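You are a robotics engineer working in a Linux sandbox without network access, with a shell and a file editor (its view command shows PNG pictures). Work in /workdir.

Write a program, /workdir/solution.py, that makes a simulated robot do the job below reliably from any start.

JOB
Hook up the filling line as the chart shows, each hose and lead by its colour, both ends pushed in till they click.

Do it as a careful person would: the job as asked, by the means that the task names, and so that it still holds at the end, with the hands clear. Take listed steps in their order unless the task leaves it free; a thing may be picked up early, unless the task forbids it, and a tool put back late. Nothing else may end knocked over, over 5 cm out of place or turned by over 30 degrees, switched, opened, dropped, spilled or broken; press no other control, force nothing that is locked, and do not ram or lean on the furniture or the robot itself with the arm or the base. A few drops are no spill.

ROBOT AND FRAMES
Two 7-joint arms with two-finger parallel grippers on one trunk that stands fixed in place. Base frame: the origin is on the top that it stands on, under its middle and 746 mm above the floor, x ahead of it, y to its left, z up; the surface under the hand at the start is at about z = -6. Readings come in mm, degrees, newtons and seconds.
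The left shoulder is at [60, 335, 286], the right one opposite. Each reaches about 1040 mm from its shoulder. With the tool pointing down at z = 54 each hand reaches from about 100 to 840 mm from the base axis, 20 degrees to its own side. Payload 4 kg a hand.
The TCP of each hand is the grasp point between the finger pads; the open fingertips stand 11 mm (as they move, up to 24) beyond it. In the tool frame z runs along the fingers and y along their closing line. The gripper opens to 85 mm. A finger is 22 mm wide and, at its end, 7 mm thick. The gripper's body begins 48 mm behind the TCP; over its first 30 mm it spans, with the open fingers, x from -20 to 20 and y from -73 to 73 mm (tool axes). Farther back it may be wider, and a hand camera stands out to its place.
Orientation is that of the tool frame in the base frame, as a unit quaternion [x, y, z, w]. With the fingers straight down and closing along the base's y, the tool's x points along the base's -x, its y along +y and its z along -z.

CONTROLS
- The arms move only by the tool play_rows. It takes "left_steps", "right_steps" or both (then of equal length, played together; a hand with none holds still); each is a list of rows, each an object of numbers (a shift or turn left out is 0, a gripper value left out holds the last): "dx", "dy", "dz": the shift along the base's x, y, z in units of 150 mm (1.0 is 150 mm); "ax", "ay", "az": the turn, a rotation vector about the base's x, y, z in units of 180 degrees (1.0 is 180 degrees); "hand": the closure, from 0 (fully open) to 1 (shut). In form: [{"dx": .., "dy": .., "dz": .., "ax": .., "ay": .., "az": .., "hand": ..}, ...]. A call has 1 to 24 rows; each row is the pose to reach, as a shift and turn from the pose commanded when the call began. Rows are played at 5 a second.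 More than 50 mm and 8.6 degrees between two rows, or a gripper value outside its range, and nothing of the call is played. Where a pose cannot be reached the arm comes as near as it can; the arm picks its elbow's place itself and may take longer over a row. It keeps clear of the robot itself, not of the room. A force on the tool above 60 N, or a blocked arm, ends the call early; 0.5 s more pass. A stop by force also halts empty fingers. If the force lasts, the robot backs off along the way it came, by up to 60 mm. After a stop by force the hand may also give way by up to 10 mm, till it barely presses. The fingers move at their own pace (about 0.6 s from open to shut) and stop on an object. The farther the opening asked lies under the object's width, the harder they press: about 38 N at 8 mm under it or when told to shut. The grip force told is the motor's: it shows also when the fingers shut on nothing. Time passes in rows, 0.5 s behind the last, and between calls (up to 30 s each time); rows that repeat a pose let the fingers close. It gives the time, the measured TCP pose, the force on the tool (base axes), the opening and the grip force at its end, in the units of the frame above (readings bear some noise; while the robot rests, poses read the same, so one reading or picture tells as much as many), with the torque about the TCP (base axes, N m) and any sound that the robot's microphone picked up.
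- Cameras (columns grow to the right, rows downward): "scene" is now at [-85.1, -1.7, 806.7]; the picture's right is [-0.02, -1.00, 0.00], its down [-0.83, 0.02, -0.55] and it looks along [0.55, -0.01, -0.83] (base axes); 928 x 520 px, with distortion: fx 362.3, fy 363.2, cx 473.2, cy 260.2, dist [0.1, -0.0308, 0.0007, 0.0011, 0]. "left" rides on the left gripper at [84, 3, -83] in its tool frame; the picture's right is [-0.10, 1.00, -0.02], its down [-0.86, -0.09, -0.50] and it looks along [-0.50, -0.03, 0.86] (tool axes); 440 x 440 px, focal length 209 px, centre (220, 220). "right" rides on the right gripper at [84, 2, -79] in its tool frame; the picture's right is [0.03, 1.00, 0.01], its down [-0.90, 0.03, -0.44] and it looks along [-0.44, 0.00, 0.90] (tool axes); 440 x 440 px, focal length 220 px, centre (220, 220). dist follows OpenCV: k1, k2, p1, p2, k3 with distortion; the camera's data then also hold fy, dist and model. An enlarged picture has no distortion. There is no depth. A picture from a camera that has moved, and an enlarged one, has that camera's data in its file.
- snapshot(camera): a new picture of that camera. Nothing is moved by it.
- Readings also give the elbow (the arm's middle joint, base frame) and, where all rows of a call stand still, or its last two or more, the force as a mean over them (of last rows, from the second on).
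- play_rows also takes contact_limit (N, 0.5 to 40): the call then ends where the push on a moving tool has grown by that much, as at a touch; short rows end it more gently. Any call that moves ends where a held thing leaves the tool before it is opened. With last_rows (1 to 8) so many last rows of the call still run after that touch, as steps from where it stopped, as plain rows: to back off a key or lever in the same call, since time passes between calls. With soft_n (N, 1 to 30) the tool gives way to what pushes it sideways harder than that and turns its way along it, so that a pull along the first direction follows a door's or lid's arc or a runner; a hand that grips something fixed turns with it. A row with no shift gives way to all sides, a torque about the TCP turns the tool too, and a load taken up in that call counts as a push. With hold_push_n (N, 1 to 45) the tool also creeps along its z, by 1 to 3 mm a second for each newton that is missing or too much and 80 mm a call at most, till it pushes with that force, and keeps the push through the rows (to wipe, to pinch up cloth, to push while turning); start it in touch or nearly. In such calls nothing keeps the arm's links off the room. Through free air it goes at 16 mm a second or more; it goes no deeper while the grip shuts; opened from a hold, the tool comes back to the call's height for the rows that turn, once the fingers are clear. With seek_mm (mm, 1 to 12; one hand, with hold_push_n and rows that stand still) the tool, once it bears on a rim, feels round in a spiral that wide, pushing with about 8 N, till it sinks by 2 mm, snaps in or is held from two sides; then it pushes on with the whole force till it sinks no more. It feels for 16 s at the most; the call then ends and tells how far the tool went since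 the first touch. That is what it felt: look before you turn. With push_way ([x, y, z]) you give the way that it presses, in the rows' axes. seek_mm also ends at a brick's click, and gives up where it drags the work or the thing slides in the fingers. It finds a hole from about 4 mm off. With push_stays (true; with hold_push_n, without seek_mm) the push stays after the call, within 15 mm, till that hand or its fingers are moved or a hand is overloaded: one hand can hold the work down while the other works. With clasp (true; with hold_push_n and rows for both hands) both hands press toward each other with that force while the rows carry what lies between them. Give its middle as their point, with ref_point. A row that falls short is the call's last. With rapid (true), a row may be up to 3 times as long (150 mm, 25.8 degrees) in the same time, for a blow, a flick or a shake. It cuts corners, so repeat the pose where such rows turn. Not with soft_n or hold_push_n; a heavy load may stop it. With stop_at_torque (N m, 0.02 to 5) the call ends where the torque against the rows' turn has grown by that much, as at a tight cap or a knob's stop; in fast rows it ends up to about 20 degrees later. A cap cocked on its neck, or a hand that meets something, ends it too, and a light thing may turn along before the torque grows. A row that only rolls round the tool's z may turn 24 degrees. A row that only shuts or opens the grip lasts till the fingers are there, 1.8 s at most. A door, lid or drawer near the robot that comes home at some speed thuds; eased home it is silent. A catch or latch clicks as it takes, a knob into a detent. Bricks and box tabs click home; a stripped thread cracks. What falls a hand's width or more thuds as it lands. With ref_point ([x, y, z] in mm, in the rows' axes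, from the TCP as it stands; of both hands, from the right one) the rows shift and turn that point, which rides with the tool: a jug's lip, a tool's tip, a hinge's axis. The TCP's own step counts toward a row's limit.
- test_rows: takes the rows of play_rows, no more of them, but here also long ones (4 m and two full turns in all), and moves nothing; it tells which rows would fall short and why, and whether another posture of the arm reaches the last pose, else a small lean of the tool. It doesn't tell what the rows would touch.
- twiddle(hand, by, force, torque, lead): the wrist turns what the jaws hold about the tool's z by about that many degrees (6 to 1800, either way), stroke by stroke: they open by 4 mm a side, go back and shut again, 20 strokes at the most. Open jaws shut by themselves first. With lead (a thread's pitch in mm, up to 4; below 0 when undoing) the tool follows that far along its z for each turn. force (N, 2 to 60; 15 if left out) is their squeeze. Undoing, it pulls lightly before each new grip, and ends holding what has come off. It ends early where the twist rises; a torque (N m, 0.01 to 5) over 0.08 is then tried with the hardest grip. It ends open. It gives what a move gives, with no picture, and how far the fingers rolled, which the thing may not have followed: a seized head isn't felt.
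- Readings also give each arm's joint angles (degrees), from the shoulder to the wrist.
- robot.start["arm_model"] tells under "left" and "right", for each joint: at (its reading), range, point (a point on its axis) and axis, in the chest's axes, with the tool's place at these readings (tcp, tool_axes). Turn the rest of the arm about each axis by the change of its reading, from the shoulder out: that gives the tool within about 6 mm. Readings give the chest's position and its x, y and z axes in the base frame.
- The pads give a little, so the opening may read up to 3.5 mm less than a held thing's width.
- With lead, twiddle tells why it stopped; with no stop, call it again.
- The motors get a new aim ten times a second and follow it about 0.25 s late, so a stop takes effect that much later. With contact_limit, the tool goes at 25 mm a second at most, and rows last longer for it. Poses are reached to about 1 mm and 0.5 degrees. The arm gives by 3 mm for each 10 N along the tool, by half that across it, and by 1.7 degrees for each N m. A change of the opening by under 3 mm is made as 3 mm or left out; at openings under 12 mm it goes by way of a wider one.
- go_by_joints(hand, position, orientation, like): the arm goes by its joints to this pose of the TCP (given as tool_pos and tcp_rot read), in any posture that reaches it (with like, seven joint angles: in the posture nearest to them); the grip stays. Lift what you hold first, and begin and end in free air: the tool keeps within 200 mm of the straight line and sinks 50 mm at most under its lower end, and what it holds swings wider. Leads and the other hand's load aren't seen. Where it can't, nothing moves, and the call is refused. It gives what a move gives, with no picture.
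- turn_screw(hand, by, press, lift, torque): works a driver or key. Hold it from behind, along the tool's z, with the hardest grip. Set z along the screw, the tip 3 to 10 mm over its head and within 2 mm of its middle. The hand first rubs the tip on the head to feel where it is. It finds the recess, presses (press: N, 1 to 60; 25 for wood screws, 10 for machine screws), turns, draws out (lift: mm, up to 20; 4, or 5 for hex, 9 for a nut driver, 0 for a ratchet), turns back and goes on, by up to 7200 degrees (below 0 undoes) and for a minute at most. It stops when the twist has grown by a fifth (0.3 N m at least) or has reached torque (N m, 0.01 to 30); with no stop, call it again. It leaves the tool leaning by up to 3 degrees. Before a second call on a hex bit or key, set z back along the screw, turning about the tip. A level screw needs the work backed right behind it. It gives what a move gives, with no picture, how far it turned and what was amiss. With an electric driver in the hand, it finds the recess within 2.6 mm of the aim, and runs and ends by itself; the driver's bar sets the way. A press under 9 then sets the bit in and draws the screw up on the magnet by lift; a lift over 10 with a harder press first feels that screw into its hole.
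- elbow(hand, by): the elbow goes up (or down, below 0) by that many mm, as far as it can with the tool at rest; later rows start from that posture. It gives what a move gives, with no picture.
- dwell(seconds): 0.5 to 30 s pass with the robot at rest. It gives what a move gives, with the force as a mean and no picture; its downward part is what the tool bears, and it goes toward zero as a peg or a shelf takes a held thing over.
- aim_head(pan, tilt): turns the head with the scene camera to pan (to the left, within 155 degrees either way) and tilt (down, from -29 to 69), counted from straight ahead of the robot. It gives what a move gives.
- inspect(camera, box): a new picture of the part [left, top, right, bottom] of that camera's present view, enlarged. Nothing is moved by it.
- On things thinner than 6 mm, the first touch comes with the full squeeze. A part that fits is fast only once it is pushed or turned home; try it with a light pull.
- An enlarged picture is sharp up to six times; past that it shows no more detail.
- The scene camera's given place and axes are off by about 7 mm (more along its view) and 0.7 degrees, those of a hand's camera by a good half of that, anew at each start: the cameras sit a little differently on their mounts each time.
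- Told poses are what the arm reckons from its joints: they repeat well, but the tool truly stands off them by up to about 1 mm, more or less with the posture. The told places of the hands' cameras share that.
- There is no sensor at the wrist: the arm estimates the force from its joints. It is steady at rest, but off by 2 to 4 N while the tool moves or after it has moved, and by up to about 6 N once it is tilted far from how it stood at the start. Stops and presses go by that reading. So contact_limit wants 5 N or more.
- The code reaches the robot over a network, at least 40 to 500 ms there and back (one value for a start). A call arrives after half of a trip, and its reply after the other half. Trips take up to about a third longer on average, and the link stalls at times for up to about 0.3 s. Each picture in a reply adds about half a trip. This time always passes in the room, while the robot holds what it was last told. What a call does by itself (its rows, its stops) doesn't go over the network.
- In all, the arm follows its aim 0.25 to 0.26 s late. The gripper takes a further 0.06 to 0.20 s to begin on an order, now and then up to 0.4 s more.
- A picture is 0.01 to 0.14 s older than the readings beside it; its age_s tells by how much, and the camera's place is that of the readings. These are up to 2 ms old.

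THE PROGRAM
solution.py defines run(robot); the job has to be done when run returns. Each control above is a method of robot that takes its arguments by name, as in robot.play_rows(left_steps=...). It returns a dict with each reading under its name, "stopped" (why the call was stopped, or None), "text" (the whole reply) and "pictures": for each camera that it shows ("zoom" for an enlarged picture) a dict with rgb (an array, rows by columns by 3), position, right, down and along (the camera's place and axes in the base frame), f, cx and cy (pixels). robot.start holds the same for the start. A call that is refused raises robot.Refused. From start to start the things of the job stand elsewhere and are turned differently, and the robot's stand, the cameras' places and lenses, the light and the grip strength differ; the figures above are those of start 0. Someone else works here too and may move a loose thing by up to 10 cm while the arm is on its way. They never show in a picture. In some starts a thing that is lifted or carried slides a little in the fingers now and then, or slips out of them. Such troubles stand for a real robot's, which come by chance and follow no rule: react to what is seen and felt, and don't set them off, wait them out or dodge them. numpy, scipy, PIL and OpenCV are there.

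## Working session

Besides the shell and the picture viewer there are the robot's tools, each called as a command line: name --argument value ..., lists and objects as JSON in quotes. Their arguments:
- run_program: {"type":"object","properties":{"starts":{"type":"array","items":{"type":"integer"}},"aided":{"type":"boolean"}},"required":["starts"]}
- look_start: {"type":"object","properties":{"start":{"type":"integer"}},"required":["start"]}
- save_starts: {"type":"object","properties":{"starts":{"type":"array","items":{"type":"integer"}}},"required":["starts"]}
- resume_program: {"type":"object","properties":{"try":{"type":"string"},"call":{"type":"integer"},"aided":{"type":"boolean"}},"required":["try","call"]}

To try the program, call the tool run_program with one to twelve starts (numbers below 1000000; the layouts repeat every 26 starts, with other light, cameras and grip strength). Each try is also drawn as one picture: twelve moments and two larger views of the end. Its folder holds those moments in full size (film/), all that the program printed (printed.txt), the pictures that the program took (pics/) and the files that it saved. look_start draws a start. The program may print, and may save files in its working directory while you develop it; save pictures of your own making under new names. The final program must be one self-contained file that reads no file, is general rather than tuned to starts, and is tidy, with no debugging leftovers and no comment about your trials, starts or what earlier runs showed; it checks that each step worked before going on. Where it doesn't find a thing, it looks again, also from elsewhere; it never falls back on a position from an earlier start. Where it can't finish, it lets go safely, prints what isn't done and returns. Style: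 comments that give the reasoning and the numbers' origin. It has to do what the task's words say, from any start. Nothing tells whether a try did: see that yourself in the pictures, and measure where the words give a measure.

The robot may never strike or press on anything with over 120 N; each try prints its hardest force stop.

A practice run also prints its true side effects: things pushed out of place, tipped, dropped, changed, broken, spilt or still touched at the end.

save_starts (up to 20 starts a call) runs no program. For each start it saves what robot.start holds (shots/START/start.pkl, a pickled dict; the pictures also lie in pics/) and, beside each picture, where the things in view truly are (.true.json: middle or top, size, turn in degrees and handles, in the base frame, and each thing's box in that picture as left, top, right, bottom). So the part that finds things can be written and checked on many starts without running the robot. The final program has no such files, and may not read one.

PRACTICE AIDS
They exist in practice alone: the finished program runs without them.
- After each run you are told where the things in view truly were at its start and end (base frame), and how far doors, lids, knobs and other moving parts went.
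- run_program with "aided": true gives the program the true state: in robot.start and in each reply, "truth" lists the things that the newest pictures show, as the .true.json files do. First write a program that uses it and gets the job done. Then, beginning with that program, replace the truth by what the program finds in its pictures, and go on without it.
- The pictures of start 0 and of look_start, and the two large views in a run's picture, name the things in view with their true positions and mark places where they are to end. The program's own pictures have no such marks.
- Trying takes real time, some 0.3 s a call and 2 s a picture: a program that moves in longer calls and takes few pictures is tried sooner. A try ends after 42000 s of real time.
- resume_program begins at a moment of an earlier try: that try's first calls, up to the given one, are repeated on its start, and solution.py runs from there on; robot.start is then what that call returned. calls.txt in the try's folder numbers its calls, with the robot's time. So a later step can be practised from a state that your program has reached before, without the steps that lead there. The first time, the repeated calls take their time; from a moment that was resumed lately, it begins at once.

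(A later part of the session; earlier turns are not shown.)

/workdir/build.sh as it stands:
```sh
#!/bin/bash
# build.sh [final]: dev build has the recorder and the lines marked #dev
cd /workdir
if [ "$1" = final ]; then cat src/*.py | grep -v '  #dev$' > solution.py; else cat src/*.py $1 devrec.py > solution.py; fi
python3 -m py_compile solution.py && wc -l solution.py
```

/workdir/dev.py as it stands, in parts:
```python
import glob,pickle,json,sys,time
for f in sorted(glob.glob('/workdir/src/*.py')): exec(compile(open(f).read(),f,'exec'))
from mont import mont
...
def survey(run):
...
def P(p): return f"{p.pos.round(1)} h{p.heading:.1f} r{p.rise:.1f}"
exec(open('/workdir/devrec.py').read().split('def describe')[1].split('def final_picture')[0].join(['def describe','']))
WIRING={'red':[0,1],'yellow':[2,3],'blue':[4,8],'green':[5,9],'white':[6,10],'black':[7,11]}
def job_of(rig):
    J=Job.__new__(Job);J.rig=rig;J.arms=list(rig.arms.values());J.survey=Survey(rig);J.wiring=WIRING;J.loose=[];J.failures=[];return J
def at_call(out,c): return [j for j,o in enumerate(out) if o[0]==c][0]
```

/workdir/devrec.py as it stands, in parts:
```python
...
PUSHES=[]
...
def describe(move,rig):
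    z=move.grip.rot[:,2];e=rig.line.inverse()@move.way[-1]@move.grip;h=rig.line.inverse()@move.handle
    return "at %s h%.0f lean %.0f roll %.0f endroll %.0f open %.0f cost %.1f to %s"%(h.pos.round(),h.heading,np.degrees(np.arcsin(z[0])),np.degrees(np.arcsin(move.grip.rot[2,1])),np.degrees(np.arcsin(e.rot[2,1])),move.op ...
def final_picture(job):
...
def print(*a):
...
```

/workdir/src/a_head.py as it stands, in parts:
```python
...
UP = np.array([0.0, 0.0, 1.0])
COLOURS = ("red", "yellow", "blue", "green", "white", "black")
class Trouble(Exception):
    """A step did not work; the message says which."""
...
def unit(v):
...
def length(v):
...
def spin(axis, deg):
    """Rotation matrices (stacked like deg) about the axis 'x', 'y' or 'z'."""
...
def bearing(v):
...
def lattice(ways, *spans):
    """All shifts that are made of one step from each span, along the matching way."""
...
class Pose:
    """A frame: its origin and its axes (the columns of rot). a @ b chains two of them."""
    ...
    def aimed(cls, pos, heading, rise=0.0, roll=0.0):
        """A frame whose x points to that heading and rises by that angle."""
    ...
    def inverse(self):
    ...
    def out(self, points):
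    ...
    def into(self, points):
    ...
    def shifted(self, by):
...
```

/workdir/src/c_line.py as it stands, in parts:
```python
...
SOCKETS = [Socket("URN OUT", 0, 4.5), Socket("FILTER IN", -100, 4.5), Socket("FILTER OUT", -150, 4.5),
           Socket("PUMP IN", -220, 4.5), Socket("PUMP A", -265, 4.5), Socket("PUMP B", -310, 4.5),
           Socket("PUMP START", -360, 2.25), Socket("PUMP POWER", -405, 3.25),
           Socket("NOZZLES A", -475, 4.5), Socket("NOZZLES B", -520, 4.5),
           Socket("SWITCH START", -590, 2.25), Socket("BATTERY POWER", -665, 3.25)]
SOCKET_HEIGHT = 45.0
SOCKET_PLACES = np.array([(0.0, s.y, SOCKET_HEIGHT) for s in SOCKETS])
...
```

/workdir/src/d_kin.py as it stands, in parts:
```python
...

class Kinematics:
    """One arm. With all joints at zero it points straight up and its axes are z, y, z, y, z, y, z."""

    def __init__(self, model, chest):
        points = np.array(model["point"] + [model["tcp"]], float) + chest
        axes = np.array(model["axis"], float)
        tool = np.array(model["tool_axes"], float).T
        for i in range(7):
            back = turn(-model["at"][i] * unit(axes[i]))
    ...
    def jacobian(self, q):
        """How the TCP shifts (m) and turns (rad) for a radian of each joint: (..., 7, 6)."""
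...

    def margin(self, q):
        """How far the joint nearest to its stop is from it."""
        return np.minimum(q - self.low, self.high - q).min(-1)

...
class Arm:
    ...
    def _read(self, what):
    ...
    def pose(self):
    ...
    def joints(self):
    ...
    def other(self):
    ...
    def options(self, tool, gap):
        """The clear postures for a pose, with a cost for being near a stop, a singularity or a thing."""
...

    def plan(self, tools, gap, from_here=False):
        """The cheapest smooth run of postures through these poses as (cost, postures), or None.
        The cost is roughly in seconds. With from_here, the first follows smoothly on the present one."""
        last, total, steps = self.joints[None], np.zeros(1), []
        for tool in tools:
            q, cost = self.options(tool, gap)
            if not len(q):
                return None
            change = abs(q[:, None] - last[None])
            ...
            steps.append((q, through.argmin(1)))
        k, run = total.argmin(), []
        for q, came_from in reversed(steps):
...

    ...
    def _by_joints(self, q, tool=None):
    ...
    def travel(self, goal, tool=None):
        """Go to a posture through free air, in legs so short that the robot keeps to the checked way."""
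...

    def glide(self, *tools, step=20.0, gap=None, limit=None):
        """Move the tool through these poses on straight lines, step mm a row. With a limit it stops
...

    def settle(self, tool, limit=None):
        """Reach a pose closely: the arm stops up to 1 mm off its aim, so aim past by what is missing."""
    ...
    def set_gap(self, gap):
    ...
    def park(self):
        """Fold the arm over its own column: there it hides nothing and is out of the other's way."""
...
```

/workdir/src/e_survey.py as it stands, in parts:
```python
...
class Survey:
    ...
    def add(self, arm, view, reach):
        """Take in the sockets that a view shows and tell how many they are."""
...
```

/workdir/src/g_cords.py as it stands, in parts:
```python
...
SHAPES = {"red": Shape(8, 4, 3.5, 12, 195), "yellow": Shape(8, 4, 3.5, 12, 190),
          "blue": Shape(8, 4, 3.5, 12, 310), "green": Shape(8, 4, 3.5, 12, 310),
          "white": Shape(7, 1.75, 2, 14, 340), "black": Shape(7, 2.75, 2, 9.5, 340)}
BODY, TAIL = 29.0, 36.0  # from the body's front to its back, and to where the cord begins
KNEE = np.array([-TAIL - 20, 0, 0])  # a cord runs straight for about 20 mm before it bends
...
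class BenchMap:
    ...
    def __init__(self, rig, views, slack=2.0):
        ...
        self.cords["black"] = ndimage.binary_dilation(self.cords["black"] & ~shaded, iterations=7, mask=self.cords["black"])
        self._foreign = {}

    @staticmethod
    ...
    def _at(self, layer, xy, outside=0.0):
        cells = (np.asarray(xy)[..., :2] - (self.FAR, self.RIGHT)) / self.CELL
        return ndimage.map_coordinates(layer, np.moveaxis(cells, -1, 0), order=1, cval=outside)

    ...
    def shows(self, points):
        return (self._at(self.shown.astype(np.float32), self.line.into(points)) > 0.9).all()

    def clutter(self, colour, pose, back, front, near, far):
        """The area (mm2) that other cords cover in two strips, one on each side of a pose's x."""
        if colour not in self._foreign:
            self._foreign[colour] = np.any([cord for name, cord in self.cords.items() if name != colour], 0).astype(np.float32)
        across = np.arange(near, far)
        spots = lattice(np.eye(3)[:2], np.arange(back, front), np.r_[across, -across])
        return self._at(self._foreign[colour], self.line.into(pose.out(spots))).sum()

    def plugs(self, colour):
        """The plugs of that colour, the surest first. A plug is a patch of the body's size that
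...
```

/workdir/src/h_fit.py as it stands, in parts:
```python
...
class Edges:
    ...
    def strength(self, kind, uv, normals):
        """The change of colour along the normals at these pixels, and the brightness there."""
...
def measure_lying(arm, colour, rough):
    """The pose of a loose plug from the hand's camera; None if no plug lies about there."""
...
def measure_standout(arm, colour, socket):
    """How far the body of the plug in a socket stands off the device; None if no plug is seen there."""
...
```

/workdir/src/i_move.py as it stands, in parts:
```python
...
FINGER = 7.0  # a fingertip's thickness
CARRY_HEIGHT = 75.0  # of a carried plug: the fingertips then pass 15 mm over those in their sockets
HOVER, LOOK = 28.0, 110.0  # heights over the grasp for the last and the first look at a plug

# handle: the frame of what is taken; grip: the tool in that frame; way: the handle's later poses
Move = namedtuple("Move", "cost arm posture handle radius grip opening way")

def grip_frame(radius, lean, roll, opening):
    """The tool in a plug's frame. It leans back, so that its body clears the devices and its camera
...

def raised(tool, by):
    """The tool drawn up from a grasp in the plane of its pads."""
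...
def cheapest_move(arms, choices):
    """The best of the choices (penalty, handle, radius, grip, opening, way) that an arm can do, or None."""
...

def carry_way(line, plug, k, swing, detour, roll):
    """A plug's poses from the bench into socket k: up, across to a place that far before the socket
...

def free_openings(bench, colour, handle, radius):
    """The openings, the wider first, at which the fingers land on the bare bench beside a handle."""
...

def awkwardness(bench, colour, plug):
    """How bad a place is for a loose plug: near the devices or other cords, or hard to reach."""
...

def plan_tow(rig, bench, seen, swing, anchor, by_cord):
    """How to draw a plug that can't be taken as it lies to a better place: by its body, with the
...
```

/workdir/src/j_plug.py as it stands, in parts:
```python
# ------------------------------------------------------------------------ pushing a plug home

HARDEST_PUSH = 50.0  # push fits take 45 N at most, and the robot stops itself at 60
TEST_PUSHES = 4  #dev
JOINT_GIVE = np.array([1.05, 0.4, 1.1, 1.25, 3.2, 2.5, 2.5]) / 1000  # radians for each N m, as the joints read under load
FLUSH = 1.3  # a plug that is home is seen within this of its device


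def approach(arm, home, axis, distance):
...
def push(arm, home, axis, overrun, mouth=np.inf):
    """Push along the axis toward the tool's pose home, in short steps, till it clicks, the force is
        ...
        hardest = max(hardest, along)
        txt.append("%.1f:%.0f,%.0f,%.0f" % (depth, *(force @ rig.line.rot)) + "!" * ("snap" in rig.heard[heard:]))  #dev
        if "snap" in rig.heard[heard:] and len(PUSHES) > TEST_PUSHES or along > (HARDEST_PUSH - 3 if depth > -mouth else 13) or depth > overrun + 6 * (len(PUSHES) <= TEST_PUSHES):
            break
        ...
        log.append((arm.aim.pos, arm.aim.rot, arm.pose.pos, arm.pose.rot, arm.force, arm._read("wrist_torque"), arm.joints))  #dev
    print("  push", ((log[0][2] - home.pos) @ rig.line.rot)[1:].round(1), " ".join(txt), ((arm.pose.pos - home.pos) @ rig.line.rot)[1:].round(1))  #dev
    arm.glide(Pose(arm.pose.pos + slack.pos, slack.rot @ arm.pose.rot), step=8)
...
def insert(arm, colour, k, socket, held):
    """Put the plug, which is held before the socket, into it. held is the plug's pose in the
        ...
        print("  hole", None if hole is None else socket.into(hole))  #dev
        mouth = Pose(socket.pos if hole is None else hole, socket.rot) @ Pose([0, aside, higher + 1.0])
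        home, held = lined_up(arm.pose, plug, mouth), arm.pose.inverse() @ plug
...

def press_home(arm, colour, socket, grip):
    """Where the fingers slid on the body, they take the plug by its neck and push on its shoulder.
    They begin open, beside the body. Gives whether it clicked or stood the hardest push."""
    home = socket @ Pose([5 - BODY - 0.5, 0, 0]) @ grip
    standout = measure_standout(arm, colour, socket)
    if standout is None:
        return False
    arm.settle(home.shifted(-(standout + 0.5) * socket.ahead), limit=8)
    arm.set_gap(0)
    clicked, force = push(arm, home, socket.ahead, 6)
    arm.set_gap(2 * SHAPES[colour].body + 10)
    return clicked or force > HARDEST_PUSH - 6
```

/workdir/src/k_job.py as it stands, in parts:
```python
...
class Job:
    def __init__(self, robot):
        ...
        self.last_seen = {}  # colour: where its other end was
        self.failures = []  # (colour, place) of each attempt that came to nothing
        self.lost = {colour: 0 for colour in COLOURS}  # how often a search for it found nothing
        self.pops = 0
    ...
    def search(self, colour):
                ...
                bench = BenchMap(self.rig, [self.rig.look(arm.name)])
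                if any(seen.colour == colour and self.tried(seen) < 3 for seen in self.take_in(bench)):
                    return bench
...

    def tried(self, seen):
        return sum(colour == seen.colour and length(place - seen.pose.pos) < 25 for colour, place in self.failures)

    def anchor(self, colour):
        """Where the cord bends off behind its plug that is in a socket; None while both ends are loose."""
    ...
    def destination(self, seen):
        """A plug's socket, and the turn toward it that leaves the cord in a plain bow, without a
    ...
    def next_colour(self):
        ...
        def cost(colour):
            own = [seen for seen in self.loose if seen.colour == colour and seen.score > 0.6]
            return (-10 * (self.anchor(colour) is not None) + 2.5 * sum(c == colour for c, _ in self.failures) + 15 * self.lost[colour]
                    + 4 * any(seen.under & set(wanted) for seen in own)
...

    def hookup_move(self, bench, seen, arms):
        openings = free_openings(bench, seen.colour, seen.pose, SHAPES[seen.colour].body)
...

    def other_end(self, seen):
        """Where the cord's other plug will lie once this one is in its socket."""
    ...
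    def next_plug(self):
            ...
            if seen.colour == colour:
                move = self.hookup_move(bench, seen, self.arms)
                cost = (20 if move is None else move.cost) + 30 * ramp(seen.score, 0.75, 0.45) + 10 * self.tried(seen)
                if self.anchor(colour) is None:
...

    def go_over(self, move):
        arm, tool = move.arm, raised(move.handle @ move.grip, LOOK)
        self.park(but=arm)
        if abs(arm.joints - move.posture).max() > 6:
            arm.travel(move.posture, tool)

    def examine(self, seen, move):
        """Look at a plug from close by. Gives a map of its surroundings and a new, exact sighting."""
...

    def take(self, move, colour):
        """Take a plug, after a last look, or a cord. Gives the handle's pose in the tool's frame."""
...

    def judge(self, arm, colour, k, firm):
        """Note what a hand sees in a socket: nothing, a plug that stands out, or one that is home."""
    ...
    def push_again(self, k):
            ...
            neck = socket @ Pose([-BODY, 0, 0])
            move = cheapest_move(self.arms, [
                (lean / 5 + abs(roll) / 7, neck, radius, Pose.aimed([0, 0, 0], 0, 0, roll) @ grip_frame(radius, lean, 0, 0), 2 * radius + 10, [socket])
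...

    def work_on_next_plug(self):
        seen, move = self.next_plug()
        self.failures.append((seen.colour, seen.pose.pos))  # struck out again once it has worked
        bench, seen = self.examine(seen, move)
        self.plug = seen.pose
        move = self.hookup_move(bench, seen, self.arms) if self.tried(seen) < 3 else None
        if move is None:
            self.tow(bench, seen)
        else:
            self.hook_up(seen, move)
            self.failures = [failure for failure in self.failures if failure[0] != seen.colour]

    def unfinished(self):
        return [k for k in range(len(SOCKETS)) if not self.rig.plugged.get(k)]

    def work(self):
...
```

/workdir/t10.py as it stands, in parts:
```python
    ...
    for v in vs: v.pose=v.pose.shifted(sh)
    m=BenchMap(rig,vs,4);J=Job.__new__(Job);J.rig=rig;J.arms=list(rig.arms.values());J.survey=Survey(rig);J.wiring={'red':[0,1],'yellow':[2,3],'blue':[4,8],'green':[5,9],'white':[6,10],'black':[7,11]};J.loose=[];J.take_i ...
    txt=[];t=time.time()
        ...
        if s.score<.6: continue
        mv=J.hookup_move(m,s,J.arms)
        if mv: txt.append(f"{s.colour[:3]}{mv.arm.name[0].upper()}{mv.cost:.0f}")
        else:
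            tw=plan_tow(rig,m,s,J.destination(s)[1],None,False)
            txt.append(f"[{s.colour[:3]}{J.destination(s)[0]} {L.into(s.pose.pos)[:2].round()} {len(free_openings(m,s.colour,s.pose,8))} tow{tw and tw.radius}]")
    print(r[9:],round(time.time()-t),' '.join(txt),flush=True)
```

```bash
cd /workdir && cat > ed.py <<'E'
def sub(f,a,b,c=1):
    f='/workdir/src/'+f+'.py';s=open(f).read();assert a in s,(f,a);open(f,'w').write(s.replace(a,b,c))
def span(f,a,b,new):
    "replace from the start of a up to the start of b (None: to the end)"
    f='/workdir/src/'+f+'.py';s=open(f).read();i=s.index(a);j=len(s) if b is None else s.index(b,i+1);open(f,'w').write(s[:i]+new+s[j:])
E
python3 - <<'E'
from ed import *
sub('c_line','SOCKET_HEIGHT = 45.0','SOCKET_HEIGHT = 45.7')
sub('d_kin','''    def margin(self, q):''','''    def strength(self, q, way):
        """How hard the tool can push that way. A wrist joint stalls at a good 8 N m, and the robot
        gives up as blocked once the joints have given by 33 mm."""
        levers = self.jacobian(q)[..., :3] @ way
        return np.minimum(8.2 / abs(levers[..., 4:]).max(-1), 0.033 / (levers ** 2 @ JOINT_GIVE))

    def margin(self, q):''')
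sub('d_kin','''class Kinematics:''','''JOINT_GIVE = np.array([1.05, 0.4, 1.1, 1.25, 3.2, 2.5, 2.5]) / 1000  # radians for each N m, as the joints read under load


class Kinematics:''')
span('d_kin','    def plan(self','        k, run = total','''    def plan(self, tools, gap, from_here=False, push=None):
        """The cheapest smooth run of postures through these poses as (cost, postures), or None.
        The cost is roughly in seconds. With from_here, the first follows smoothly on the present one.
        push is a force that the last should be able to give."""
        last, total, steps = self.joints[None], np.zeros(1), []
        for tool in tools:
            q, cost = self.options(tool, gap)
            if not len(q):
                return None
            change = abs(q[:, None] - last[None])
            through = total + change.max(-1) / 40 + length(change) / 60
            if steps or from_here:
                through = through + np.where(change.max(-1) > 45, np.inf, (change.max(-1) / 30) ** 2)
            last, total = q, through.min(1) + cost * 4 / (len(tools) + 3)
            if not np.isfinite(total).any():
                return None
            steps.append((q, through.argmin(1)))
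        if push is not None:
            total = total + 2 * np.maximum(length(push) - self.kin.strength(last, unit(push)), 0)
''')
sub('d_kin','''    def glide(self''','''    def brace(self, tools, push):
        """With the tool at rest, swing the elbow to where the arm can go on through these poses and
        then give that push: two wrist joints have to share it."""
        plan = self.plan([self.aim] * 4 + tools, self.gap, from_here=True, push=push)
        for q in plan[1][:4] if plan else []:
            if abs(q - self.joints).max() > 7:
                self._by_joints(q, self.aim)

    def glide(self''')
span('g_cords','    def clutter','    def plugs','''    def clutter(self, colour, pose, back, front, near, far):
        """The area (mm2) that cords cover in two strips, one on each side of a plug's x. The plug's
        own colour counts only behind its body."""
        across = np.arange(near, far)
        spots = lattice(np.eye(3)[:2], np.arange(back, front), np.r_[across, -across])
        local = self.line.into(pose.out(spots))
        return sum((self._at(cord, local) * (name != colour or spots[:, 0] < -TAIL)).sum() for name, cord in self.cords.items())

''')
sub('g_cords','''        self._foreign = {}
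''','')
sub('g_cords','order=1, cval=outside)','output=float, order=1, cval=outside)')
sub('g_cords','self._at(self.shown.astype(np.float32), ','self._at(self.shown, ')
span('i_move','# handle: the frame','def grip_frame','''
class Hold(namedtuple("Hold", "handle radius grip opening slide way")):
    """A way to take and move something. handle: its frame; grip: the tool in that frame; slide: how
    far ahead of the grasp the fingers come down; way: the handle's later poses."""

    @property
    def grasp(self):
        return self.handle @ self.grip

    @property
    def tools(self):
        return [pose @ self.grip for pose in self.way]

    def over(self, height):
        """The tool that high over where it comes down, drawn up in the plane of its pads."""
        across = self.grasp.rot[:, 1]
        return self.grasp.shifted(self.slide * unit(self.handle.ahead * (1, 1, 0)) + height * unit(UP - across * across[2]))


Move = namedtuple("Move", "cost arm posture hold")


''')
span('i_move','def raised','def carry_way','''def cheapest_move(arms, choices, push=None):
    """The best of the choices (penalty, hold) that an arm can do, or None."""
    best, barred = None, set()
    for penalty, hold in sorted(choices, key=lambda choice: choice[0]):
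        if best is not None and penalty + 3 > best.cost:
            break
        for arm in arms:
            if (arm, hold[:5]) in barred or not all(len(arm.options(tool, hold.opening)[0]) for tool in (hold.grasp, hold.over(0))):
                barred.add((arm, hold[:5]))
            elif len(arm.options(hold.tools[-1], hold.opening)[0]):
                plan = arm.plan([hold.over(LOOK), hold.over(HOVER), hold.grasp] + hold.tools, hold.opening, push=push)
                if plan and (best is None or plan[0] / 3 + penalty < best.cost):
                    best = Move(plan[0] / 3 + penalty, arm, plan[1][0], hold)
    return best


''')
span('i_move','def free_openings','def awkwardness','''def landings(bench, colour, handle, radius, bold):
    """Where the fingers can come down on the bare bench, as (penalty, opening, slide). If a cord lies
    beside the handle, they come down ahead of it or behind it and shove the cord off as they slide
    to their place. With bold, the least cluttered place will do where none is bare."""
    def clutter(opening, slide):
        return bench.clutter(colour, handle, slide - 29, slide - 2, radius + 1.5, opening / 2 + FINGER + 1.5)

    wide, narrow = 2 * radius + 12, 2 * radius + 6
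    if clutter(narrow, 0) < BARE:
        return [(0, wide, 0)] * int(clutter(wide, 0) < BARE) + [(1, narrow, 0)]
    areas = {slide: clutter(narrow, slide) for slide in range(-42, 61, 6)}
    nearest = [min((slide for slide in areas if slide * way > 0 and areas[slide] < BARE), key=abs, default=None) for way in (1, -1)]
    found = [(2 + abs(slide) / 12, narrow, slide + 2 * np.sign(slide)) for slide in nearest if slide is not None]
    return found + [(12, narrow, min(areas, key=lambda slide: areas[slide] + abs(slide)))] * bold


def plan_hookup(rig, colour, plug, places, k, swing, anchor):
    """How to take a plug and bring it to socket k. places: its landings; anchor: where its cord is fast, if it is."""
    radius, choices = SHAPES[colour].body, []
    for roll, end_roll, (rank, detour) in itertools.product((0, -8, 8), (0, -15, 15, -30, 30), enumerate((120, 70, 180))):
        way = carry_way(rig.line, plug, k, swing, detour, end_roll - roll)
        spans = [0 if anchor is None else length(pose.out(KNEE) - anchor) for pose in way]
        if max(spans[2:]) < max(0.92 * SHAPES[colour].reach - 40, spans[0] - 4) and spans[1] < max(SHAPES[colour].reach - 40, spans[0] + 3):
            for (penalty, opening, slide), lean in itertools.product(places, (10, 20, 30)):
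                if not roll or opening == places[-1][1]:
                    penalty += (lean - 10) / 5 + abs(roll) / 2 + abs(end_roll) / 7 + 1.5 * rank
                    choices.append((penalty, Hold(plug, radius, grip_frame(radius, lean, roll, opening), opening, slide, way)))
    return cheapest_move(rig.arms.values(), choices, USUAL_PUSH * rig.line.ahead)


''')
span('i_move','def plan_tow','# -------' if False else None,'''def plan_tow(rig, bench, seen, swing, anchor, rng):
    """How to draw a plug that can't be taken as it lies to a better place: by its body, with the
    hand at any slant, or else by its cord. With rng, the choice differs from the last time's."""
    colour, plug, shape = seen.colour, seen.pose, SHAPES[seen.colour]
    middle = plug @ Pose([-16, 0, 0])
    spots = [(0, middle, shape.body, (0, -10, 10, -17, 17, -24, 24))]
    spots += [(5 * n + 20, Pose.aimed(seen.path[n], bearing(seen.path[n - 3] - seen.path[n + 3])), shape.cord, [0])
              for n in (4, 8, 13, 20, 28) if n + 3 < len(seen.path)]
    first = 0 if rng is None else rng.integers(len(spots))
    for slack, spot, radius, rolls in spots[first:] + spots[:first]:
        goals = []
        for heading, distance in itertools.product(range(0, 360, 30), (60, 100, 150)):
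            shift = distance * spin("z", heading)[:, 0]
            span, new_span = (0, 0) if anchor is None else length([spot.pos - anchor, spot.pos + shift - anchor])
            # A plug goes along with the first 60 mm of its cord, and trails after a farther part.
            trail = middle.pos - spot.pos - shift * (slack > 60)
            if new_span < shape.reach - slack - 15 and (slack <= 60 or length(trail) > slack + 45):
                twist = 0 if slack else np.clip(swing, -30, 30)
                ends = Pose.aimed(spot.pos + shift + unit(trail) * slack, bearing(trail) if slack else plug.heading + twist)
                springing = max(span - new_span, 0) / distance  # a cord that is bent toward its fast end springs back
                cost = awkwardness(bench, colour, ends @ Pose([16, 0, 0])) + distance / 100 + 3 * springing
                goals.append((cost + (0 if rng is None else rng.uniform(0, 4)), shift, twist))
        choices = []
        for facing in (0, 180):
            to_handle = Pose.aimed([0, 0, 0], facing) @ Pose([16, 0, 0])
            handle = spot @ to_handle
            for (penalty, opening, slide), lean, roll in itertools.product(landings(bench, colour, handle, max(radius, 5), False), (0, 20, 35), rolls):
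                grip = grip_frame(radius, lean, roll, opening)
                for cost, shift, twist in sorted(goals, key=lambda goal: goal[0])[:5] * (not slack or not slide):
                    way = [Pose.aimed(np.r_[(spot.pos + s * shift)[:2], rig.bench + radius + lift], spot.heading + s * twist) @ to_handle
                           for s, lift in ((0.15, 0 if roll else 18), (0.5, 18), (1, 18), (1, 1))]
                    choices.append((penalty + cost + lean / 20 + abs(roll) * opening / 100, Hold(handle, radius, grip, opening, slide, way)))
        move = cheapest_move(rig.arms.values(), choices)
        if move:
            return move
    return None


''')
sub('i_move','''HOVER, LOOK =''','''BARE = 12.0  # so many mm2 of clutter are only blur
USUAL_PUSH, HARDEST_PUSH = 34.0, 47.0  # most plugs click at under 30 N; no push fit takes over 45
HOVER, LOOK =''')
span('j_plug','HARDEST_PUSH =','FLUSH','')
sub('j_plug','''        if "snap" in rig.heard[heard:] and len(PUSHES) > TEST_PUSHES or along > (HARDEST_PUSH - 3 if depth > -mouth else 13) or depth > overrun + 6 * (len(PUSHES) <= TEST_PUSHES):''','''        if "snap" in rig.heard[heard:] or along > (HARDEST_PUSH if depth > -mouth else 13) or depth > overrun:''')
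sub('j_plug','higher + 1.0','higher + 0.4')
span('j_plug','def press_home',None,'''def press_home(arm, colour, socket, grip):
    """Push a plug that sits part way in by its shoulder, where the fingers can't slide. They begin
    open, beside its neck. Gives whether it clicked or stood a push harder than the usual one."""
    home = socket @ Pose([5 - BODY - 0.5, 0, 0]) @ grip
    standout = measure_standout(arm, colour, socket)
    if standout is None:
        return False
    arm.settle(home.shifted(-(standout + 0.5) * socket.ahead), limit=8)
    arm.set_gap(0)
    clicked, force = push(arm, home, socket.ahead, 6)
    arm.set_gap(2 * SHAPES[colour].body + 10)
    return clicked or force > USUAL_PUSH - 4


''')
span('k_job','    def hookup_move','    def other_end','''    def hookup_move(self, bench, seen):
        """How to hook a plug up as it lies. After a failure only a bare landing will do, after two none."""
        turn_of = self.tried(seen) % 4
        places = landings(bench, seen.colour, seen.pose, SHAPES[seen.colour].body, turn_of == 0) if turn_of < 2 else []
        return plan_hookup(self.rig, seen.colour, seen.pose, places, *self.destination(seen), self.anchor(seen.colour))

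''')
sub('k_job','self.hookup_move(bench, seen, self.arms)\n                cost','self.hookup_move(bench, seen)\n                cost')
span('k_job','    def go_over','    def examine','''    def go_over(self, move):
        self.park(but=move.arm)
        if abs(move.arm.joints - move.posture).max() > 6:
            move.arm.travel(move.posture, move.hold.over(LOOK))

''')
span('k_job','    def take(','    def judge','''    def take(self, move, seen):
        """Take a plug, after a last look, or its cord. Gives the handle's pose in the tool's frame."""
        arm, hold, colour = move.arm, move.hold, seen.colour
        self.go_over(move)
        if not arm.glide(hold.over(80), gap=hold.opening) or not arm.glide(hold.over(HOVER), limit=8):
            raise Trouble(f"the hand met something over the {colour} cord")
        if hold.radius == SHAPES[colour].body:
            plug = measure_lying(arm, colour, seen.pose)
            if plug is None:
                raise Trouble(f"the {colour} plug has moved")
            hold = hold._replace(handle=plug @ seen.pose.inverse() @ hold.handle)
        arm.glide(hold.over(18), hold.over(0), limit=6)
        if arm.pose.pos[2] > hold.grasp.pos[2] + 2.5:
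            raise Trouble(f"a finger came down on something beside the {colour} cord")
        if hold.slide and not arm.glide(hold.grasp, limit=10) and length(arm.pose.pos - hold.grasp.pos) > 4:
            raise Trouble(f"the fingers were held up beside the {colour} plug")
        held = arm.pose.inverse() @ hold.handle
        arm.set_gap(0)
        print("  took", arm.name, "gap", arm.gap, "grip", arm._read("grip_force"), "off", hold.handle.into(arm.pose.pos) - hold.handle.into(hold.grasp.pos))  #dev
        # A plug reads its own width; a soft cord reads less, down to nothing.
        if not (-1.8 if hold.radius == SHAPES[colour].body else -4.5) < arm.gap - 2 * hold.radius < min(1.8, hold.radius / 4):
            raise Trouble(f"the fingers did not close on the {colour} cord alone")
        # The closing fingers centre the plug and set it straight between them.
        ahead = unit(held.ahead * (1, 0, 1))
        return Pose(held.pos * (1, 0, 1), np.array([ahead, (0, 1, 0), np.cross(ahead, (0, 1, 0))]).T)

    def tow(self, bench, seen):
        move = plan_tow(self.rig, bench, seen, self.destination(seen)[1], self.anchor(seen.colour), self.rng if self.tried(seen) > 2 else None)
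        if move is None:
            raise Trouble(f"no hand can get at the {seen.colour} plug")
        print("  TOW", move.arm.name, "r", move.hold.radius, describe(move, self.rig))  #dev
        self.take(move, seen)
        move.arm.glide(*move.hold.tools, limit=10)

    def hook_up(self, seen, move):
        arm, hold, colour, k = move.arm, move.hold, seen.colour, self.destination(seen)[0]
        socket = self.survey.socket(k)
        print("  HOOK", arm.name, SOCKETS[k].label, "swing", round(self.destination(seen)[1]), describe(move, self.rig))  #dev
        held = self.take(move, seen)
        if self.anchor(colour) is None:
            self.last_seen[colour] = self.other_end(seen).pos
        self.loose = [other for other in self.loose if other.colour != colour]
        # A plug that is home holds about 30 N, so a cord that catches stops the arm well before.
        arrived = arm.glide(*hold.tools[:-3], limit=12)
        if arrived:
            arm.brace(hold.tools[-3:], USUAL_PUSH * socket.ahead)
        if not arrived or not arm.glide(*hold.tools[-3:-1], limit=12):
            raise Trouble(f"the {colour} cord caught, or its plug slipped out, on the way")
        clicked = insert(arm, colour, k, socket, held)
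        self.rig.plugged[k] = False
        arm.set_gap(2 * hold.radius + 10)
        self.judge(arm, colour, k, clicked)

''')
span('k_job','''            move = cheapest_move(self.arms, [''','        finally','''            grips = [(lean / 5 + abs(roll) / 7, Pose.aimed([0, 0, 0], 0, 0, roll) @ grip_frame(radius, lean, 0, 0))
                     for lean in (10, 20) for roll in (0, -15, 15, -30, 30)]
            move = cheapest_move(self.arms, [(penalty, Hold(neck, radius, grip, 2 * radius + 10, 0, [neck @ Pose([10, 0, 0])]))
                                             for penalty, grip in grips], HARDEST_PUSH * socket.ahead)
            if move is None:
                raise Trouble(f"no hand reaches {SOCKETS[k].label}")
            print("  AGAIN", move.arm.name, SOCKETS[k].label, describe(move, self.rig))  #dev
            self.go_over(move)
            if not move.arm.glide(move.hold.over(HOVER), move.hold.grasp, gap=move.hold.opening, limit=8):
                raise Trouble(f"the hand met something at {SOCKETS[k].label}")
            firm = press_home(move.arm, colour, socket, move.hold.grip)
''')
span('k_job','    def work_on_next_plug','    def unfinished','''    def work_on_next_plug(self):
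        seen, move = self.next_plug()
        self.attempts[seen.colour] += 1
        try:
            bench, seen = self.examine(seen, move)
            move = self.hookup_move(bench, seen)
            if move is None:
                self.tow(bench, seen)
            else:
                self.hook_up(seen, move)
                self.attempts[seen.colour] = 0
        finally:
            self.visited.append((seen.colour, seen.pose.pos))

''')
sub('k_job','''        self.failures = []  # (colour, place) of each attempt that came to nothing
''','''        self.visited = []  # (colour, place) of each attempt on a plug
        self.attempts = {colour: 0 for colour in COLOURS}  # since one of its ends last went in
        self.rng = np.random.default_rng(0)
''')
sub('k_job','for colour, place in self.failures)','for colour, place in self.visited)')
sub('k_job','''    def tried(self, seen):
''','''    def is_real(self, seen):
        """A faint sighting that came to nothing twice is no plug."""
        return self.tried(seen) < (8 if seen.score > 0.7 else 2)

    def tried(self, seen):
''')
sub('k_job','self.tried(seen) < 3','self.is_real(seen)',9)
sub('k_job','2.5 * sum(c == colour for c, _ in self.failures)','2.5 * max(self.attempts[colour] - 2, 0)')
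s=open('devrec.py').read()
s=s.replace("    z=move.grip.rot","    cost,move=move.cost,move.hold\n    z=move.grip.rot").replace('open %.0f cost','open %.0f slide %.0f cost').replace('move.opening,move.cost','move.opening,move.slide,cost')
open('devrec.py','w').write(s)
s=open('t10.py').read()
s=s.replace("J.loose=[];J.take_in","J.loose=[];J.visited=[];J.take_in").replace('(m,s,J.arms)','(m,s)').replace('None,False)','None,None)').replace('len(free_openings(m,s.colour,s.pose,8))','len(landings(m,s.colour,s.pose,8,False))').replace('tw.radius','tw.hold.radius').replace('{mv.cost:.0f}"','{mv.cost:.0f}"+(f"s{mv.hold.slide}" if mv.hold.slide else "")')
open('t10.py','w').write(s)
s=open('dev.py').read().replace('J.failures=[]','J.visited=[]');open('dev.py','w').write(s)
E
sed -i 's/txt.append("%.1f:%.0f,%.0f,%.0f" % (depth, \*(force @ rig.line.rot))/txt.append("%.1f:%.0f" % (depth, along)/; s/print("  push", /print("  push cap %.0f" % arm.kin.strength(arm.joints, axis), /' src/j_plug.py
./build.sh; time python3 t10.py
```

```text
1821 solution.py
10 7 [red1 [-120. -123.] 2 tow8] [red0 [-43. 134.] 2 tow3.5] yelL7 yelL10 bluL6 [blu4 [-153.  128.] 2 tow3.5] greL8 greR3 whiR4 whiR7s26 blaR3 blaL6
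24 2 redR4 redL4 yelL4 yelL4 bluR4 bluL6 greL4 whiR3 whiL5 blaR5 blaL3
0 9 redL12 redL18 yelL10 yelL16 bluL5 bluL16 greR6 greR3 whiR4 whiR4 blaR3 [bla11 [ -94. -582.] 2 tow7]
1 5 redR7 redR4 yelR5 yelL4 bluL4 bluR6 greL7 whiR11 whiL3 blaR7 blaL5
11 8 redL11s56 redL5 yelL4 yelL7 bluL8 bluR4 [gre5 [-259. -399.] 2 tow8] greR5 whiR7 [whi10 [ -70. -788.] 2 tow7] blaR5 blaL4
12 5 redL7s8 redL4 yelL4 yelL4 bluL6 bluR4 greR7 whiL6 whiR12 blaR12 blaL3
13 2 redR4 redL4 yelR5 yelL4 bluR4 bluL5 greL5 whiR4 whiL4 blaL3
14 4 redL7 redL15 yelL5 yelL10 bluL5 bluL9 greR6 greR4 whiR7s26 blaR3
17 5 redR4 redL4 yelL4 yelR4 bluL5 bluR7 greR6 greR6 whiR6 [whi6 [ -38. -197.] 2 tow7] blaL3 [bla11 [ -41. -719.] 2 tow7]
21 7 redR8 [red1 [ -43. -270.] 2 tow8] yelR6 yelR4 bluL9 bluR5 greL4 [gre9 [-303. -633.] 2 tow8] whiR4 whiL3 blaR4 blaL3
22 5 redR10 redR6s14 yelR4 yelL4 bluR5 bluR8 greL6 greL9 whiL5 whiL3 blaR7 blaL4
25 3 redR4 redR3 yelR4 yelR4 bluL4 bluR4 greL8 greR5 whiR6 whiL9 [whi6 [-442. -604.] 2 tow7] blaL3
4 5 redL12 redL14 [yel3 [-175. -119.] 2 tow8] [yel2 [-178.  145.] 2 tow8] bluL5 bluL16s14 greR3 whiR6s8 whiR4 blaR3
5 4 redR4 redL4 yelR4 yelR3 bluR9 bluL4 greL4 whiR12 whiL4 blaR6 blaL4
real	1m27.808s
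user	1m27.808s
sys	0m0.260s
```

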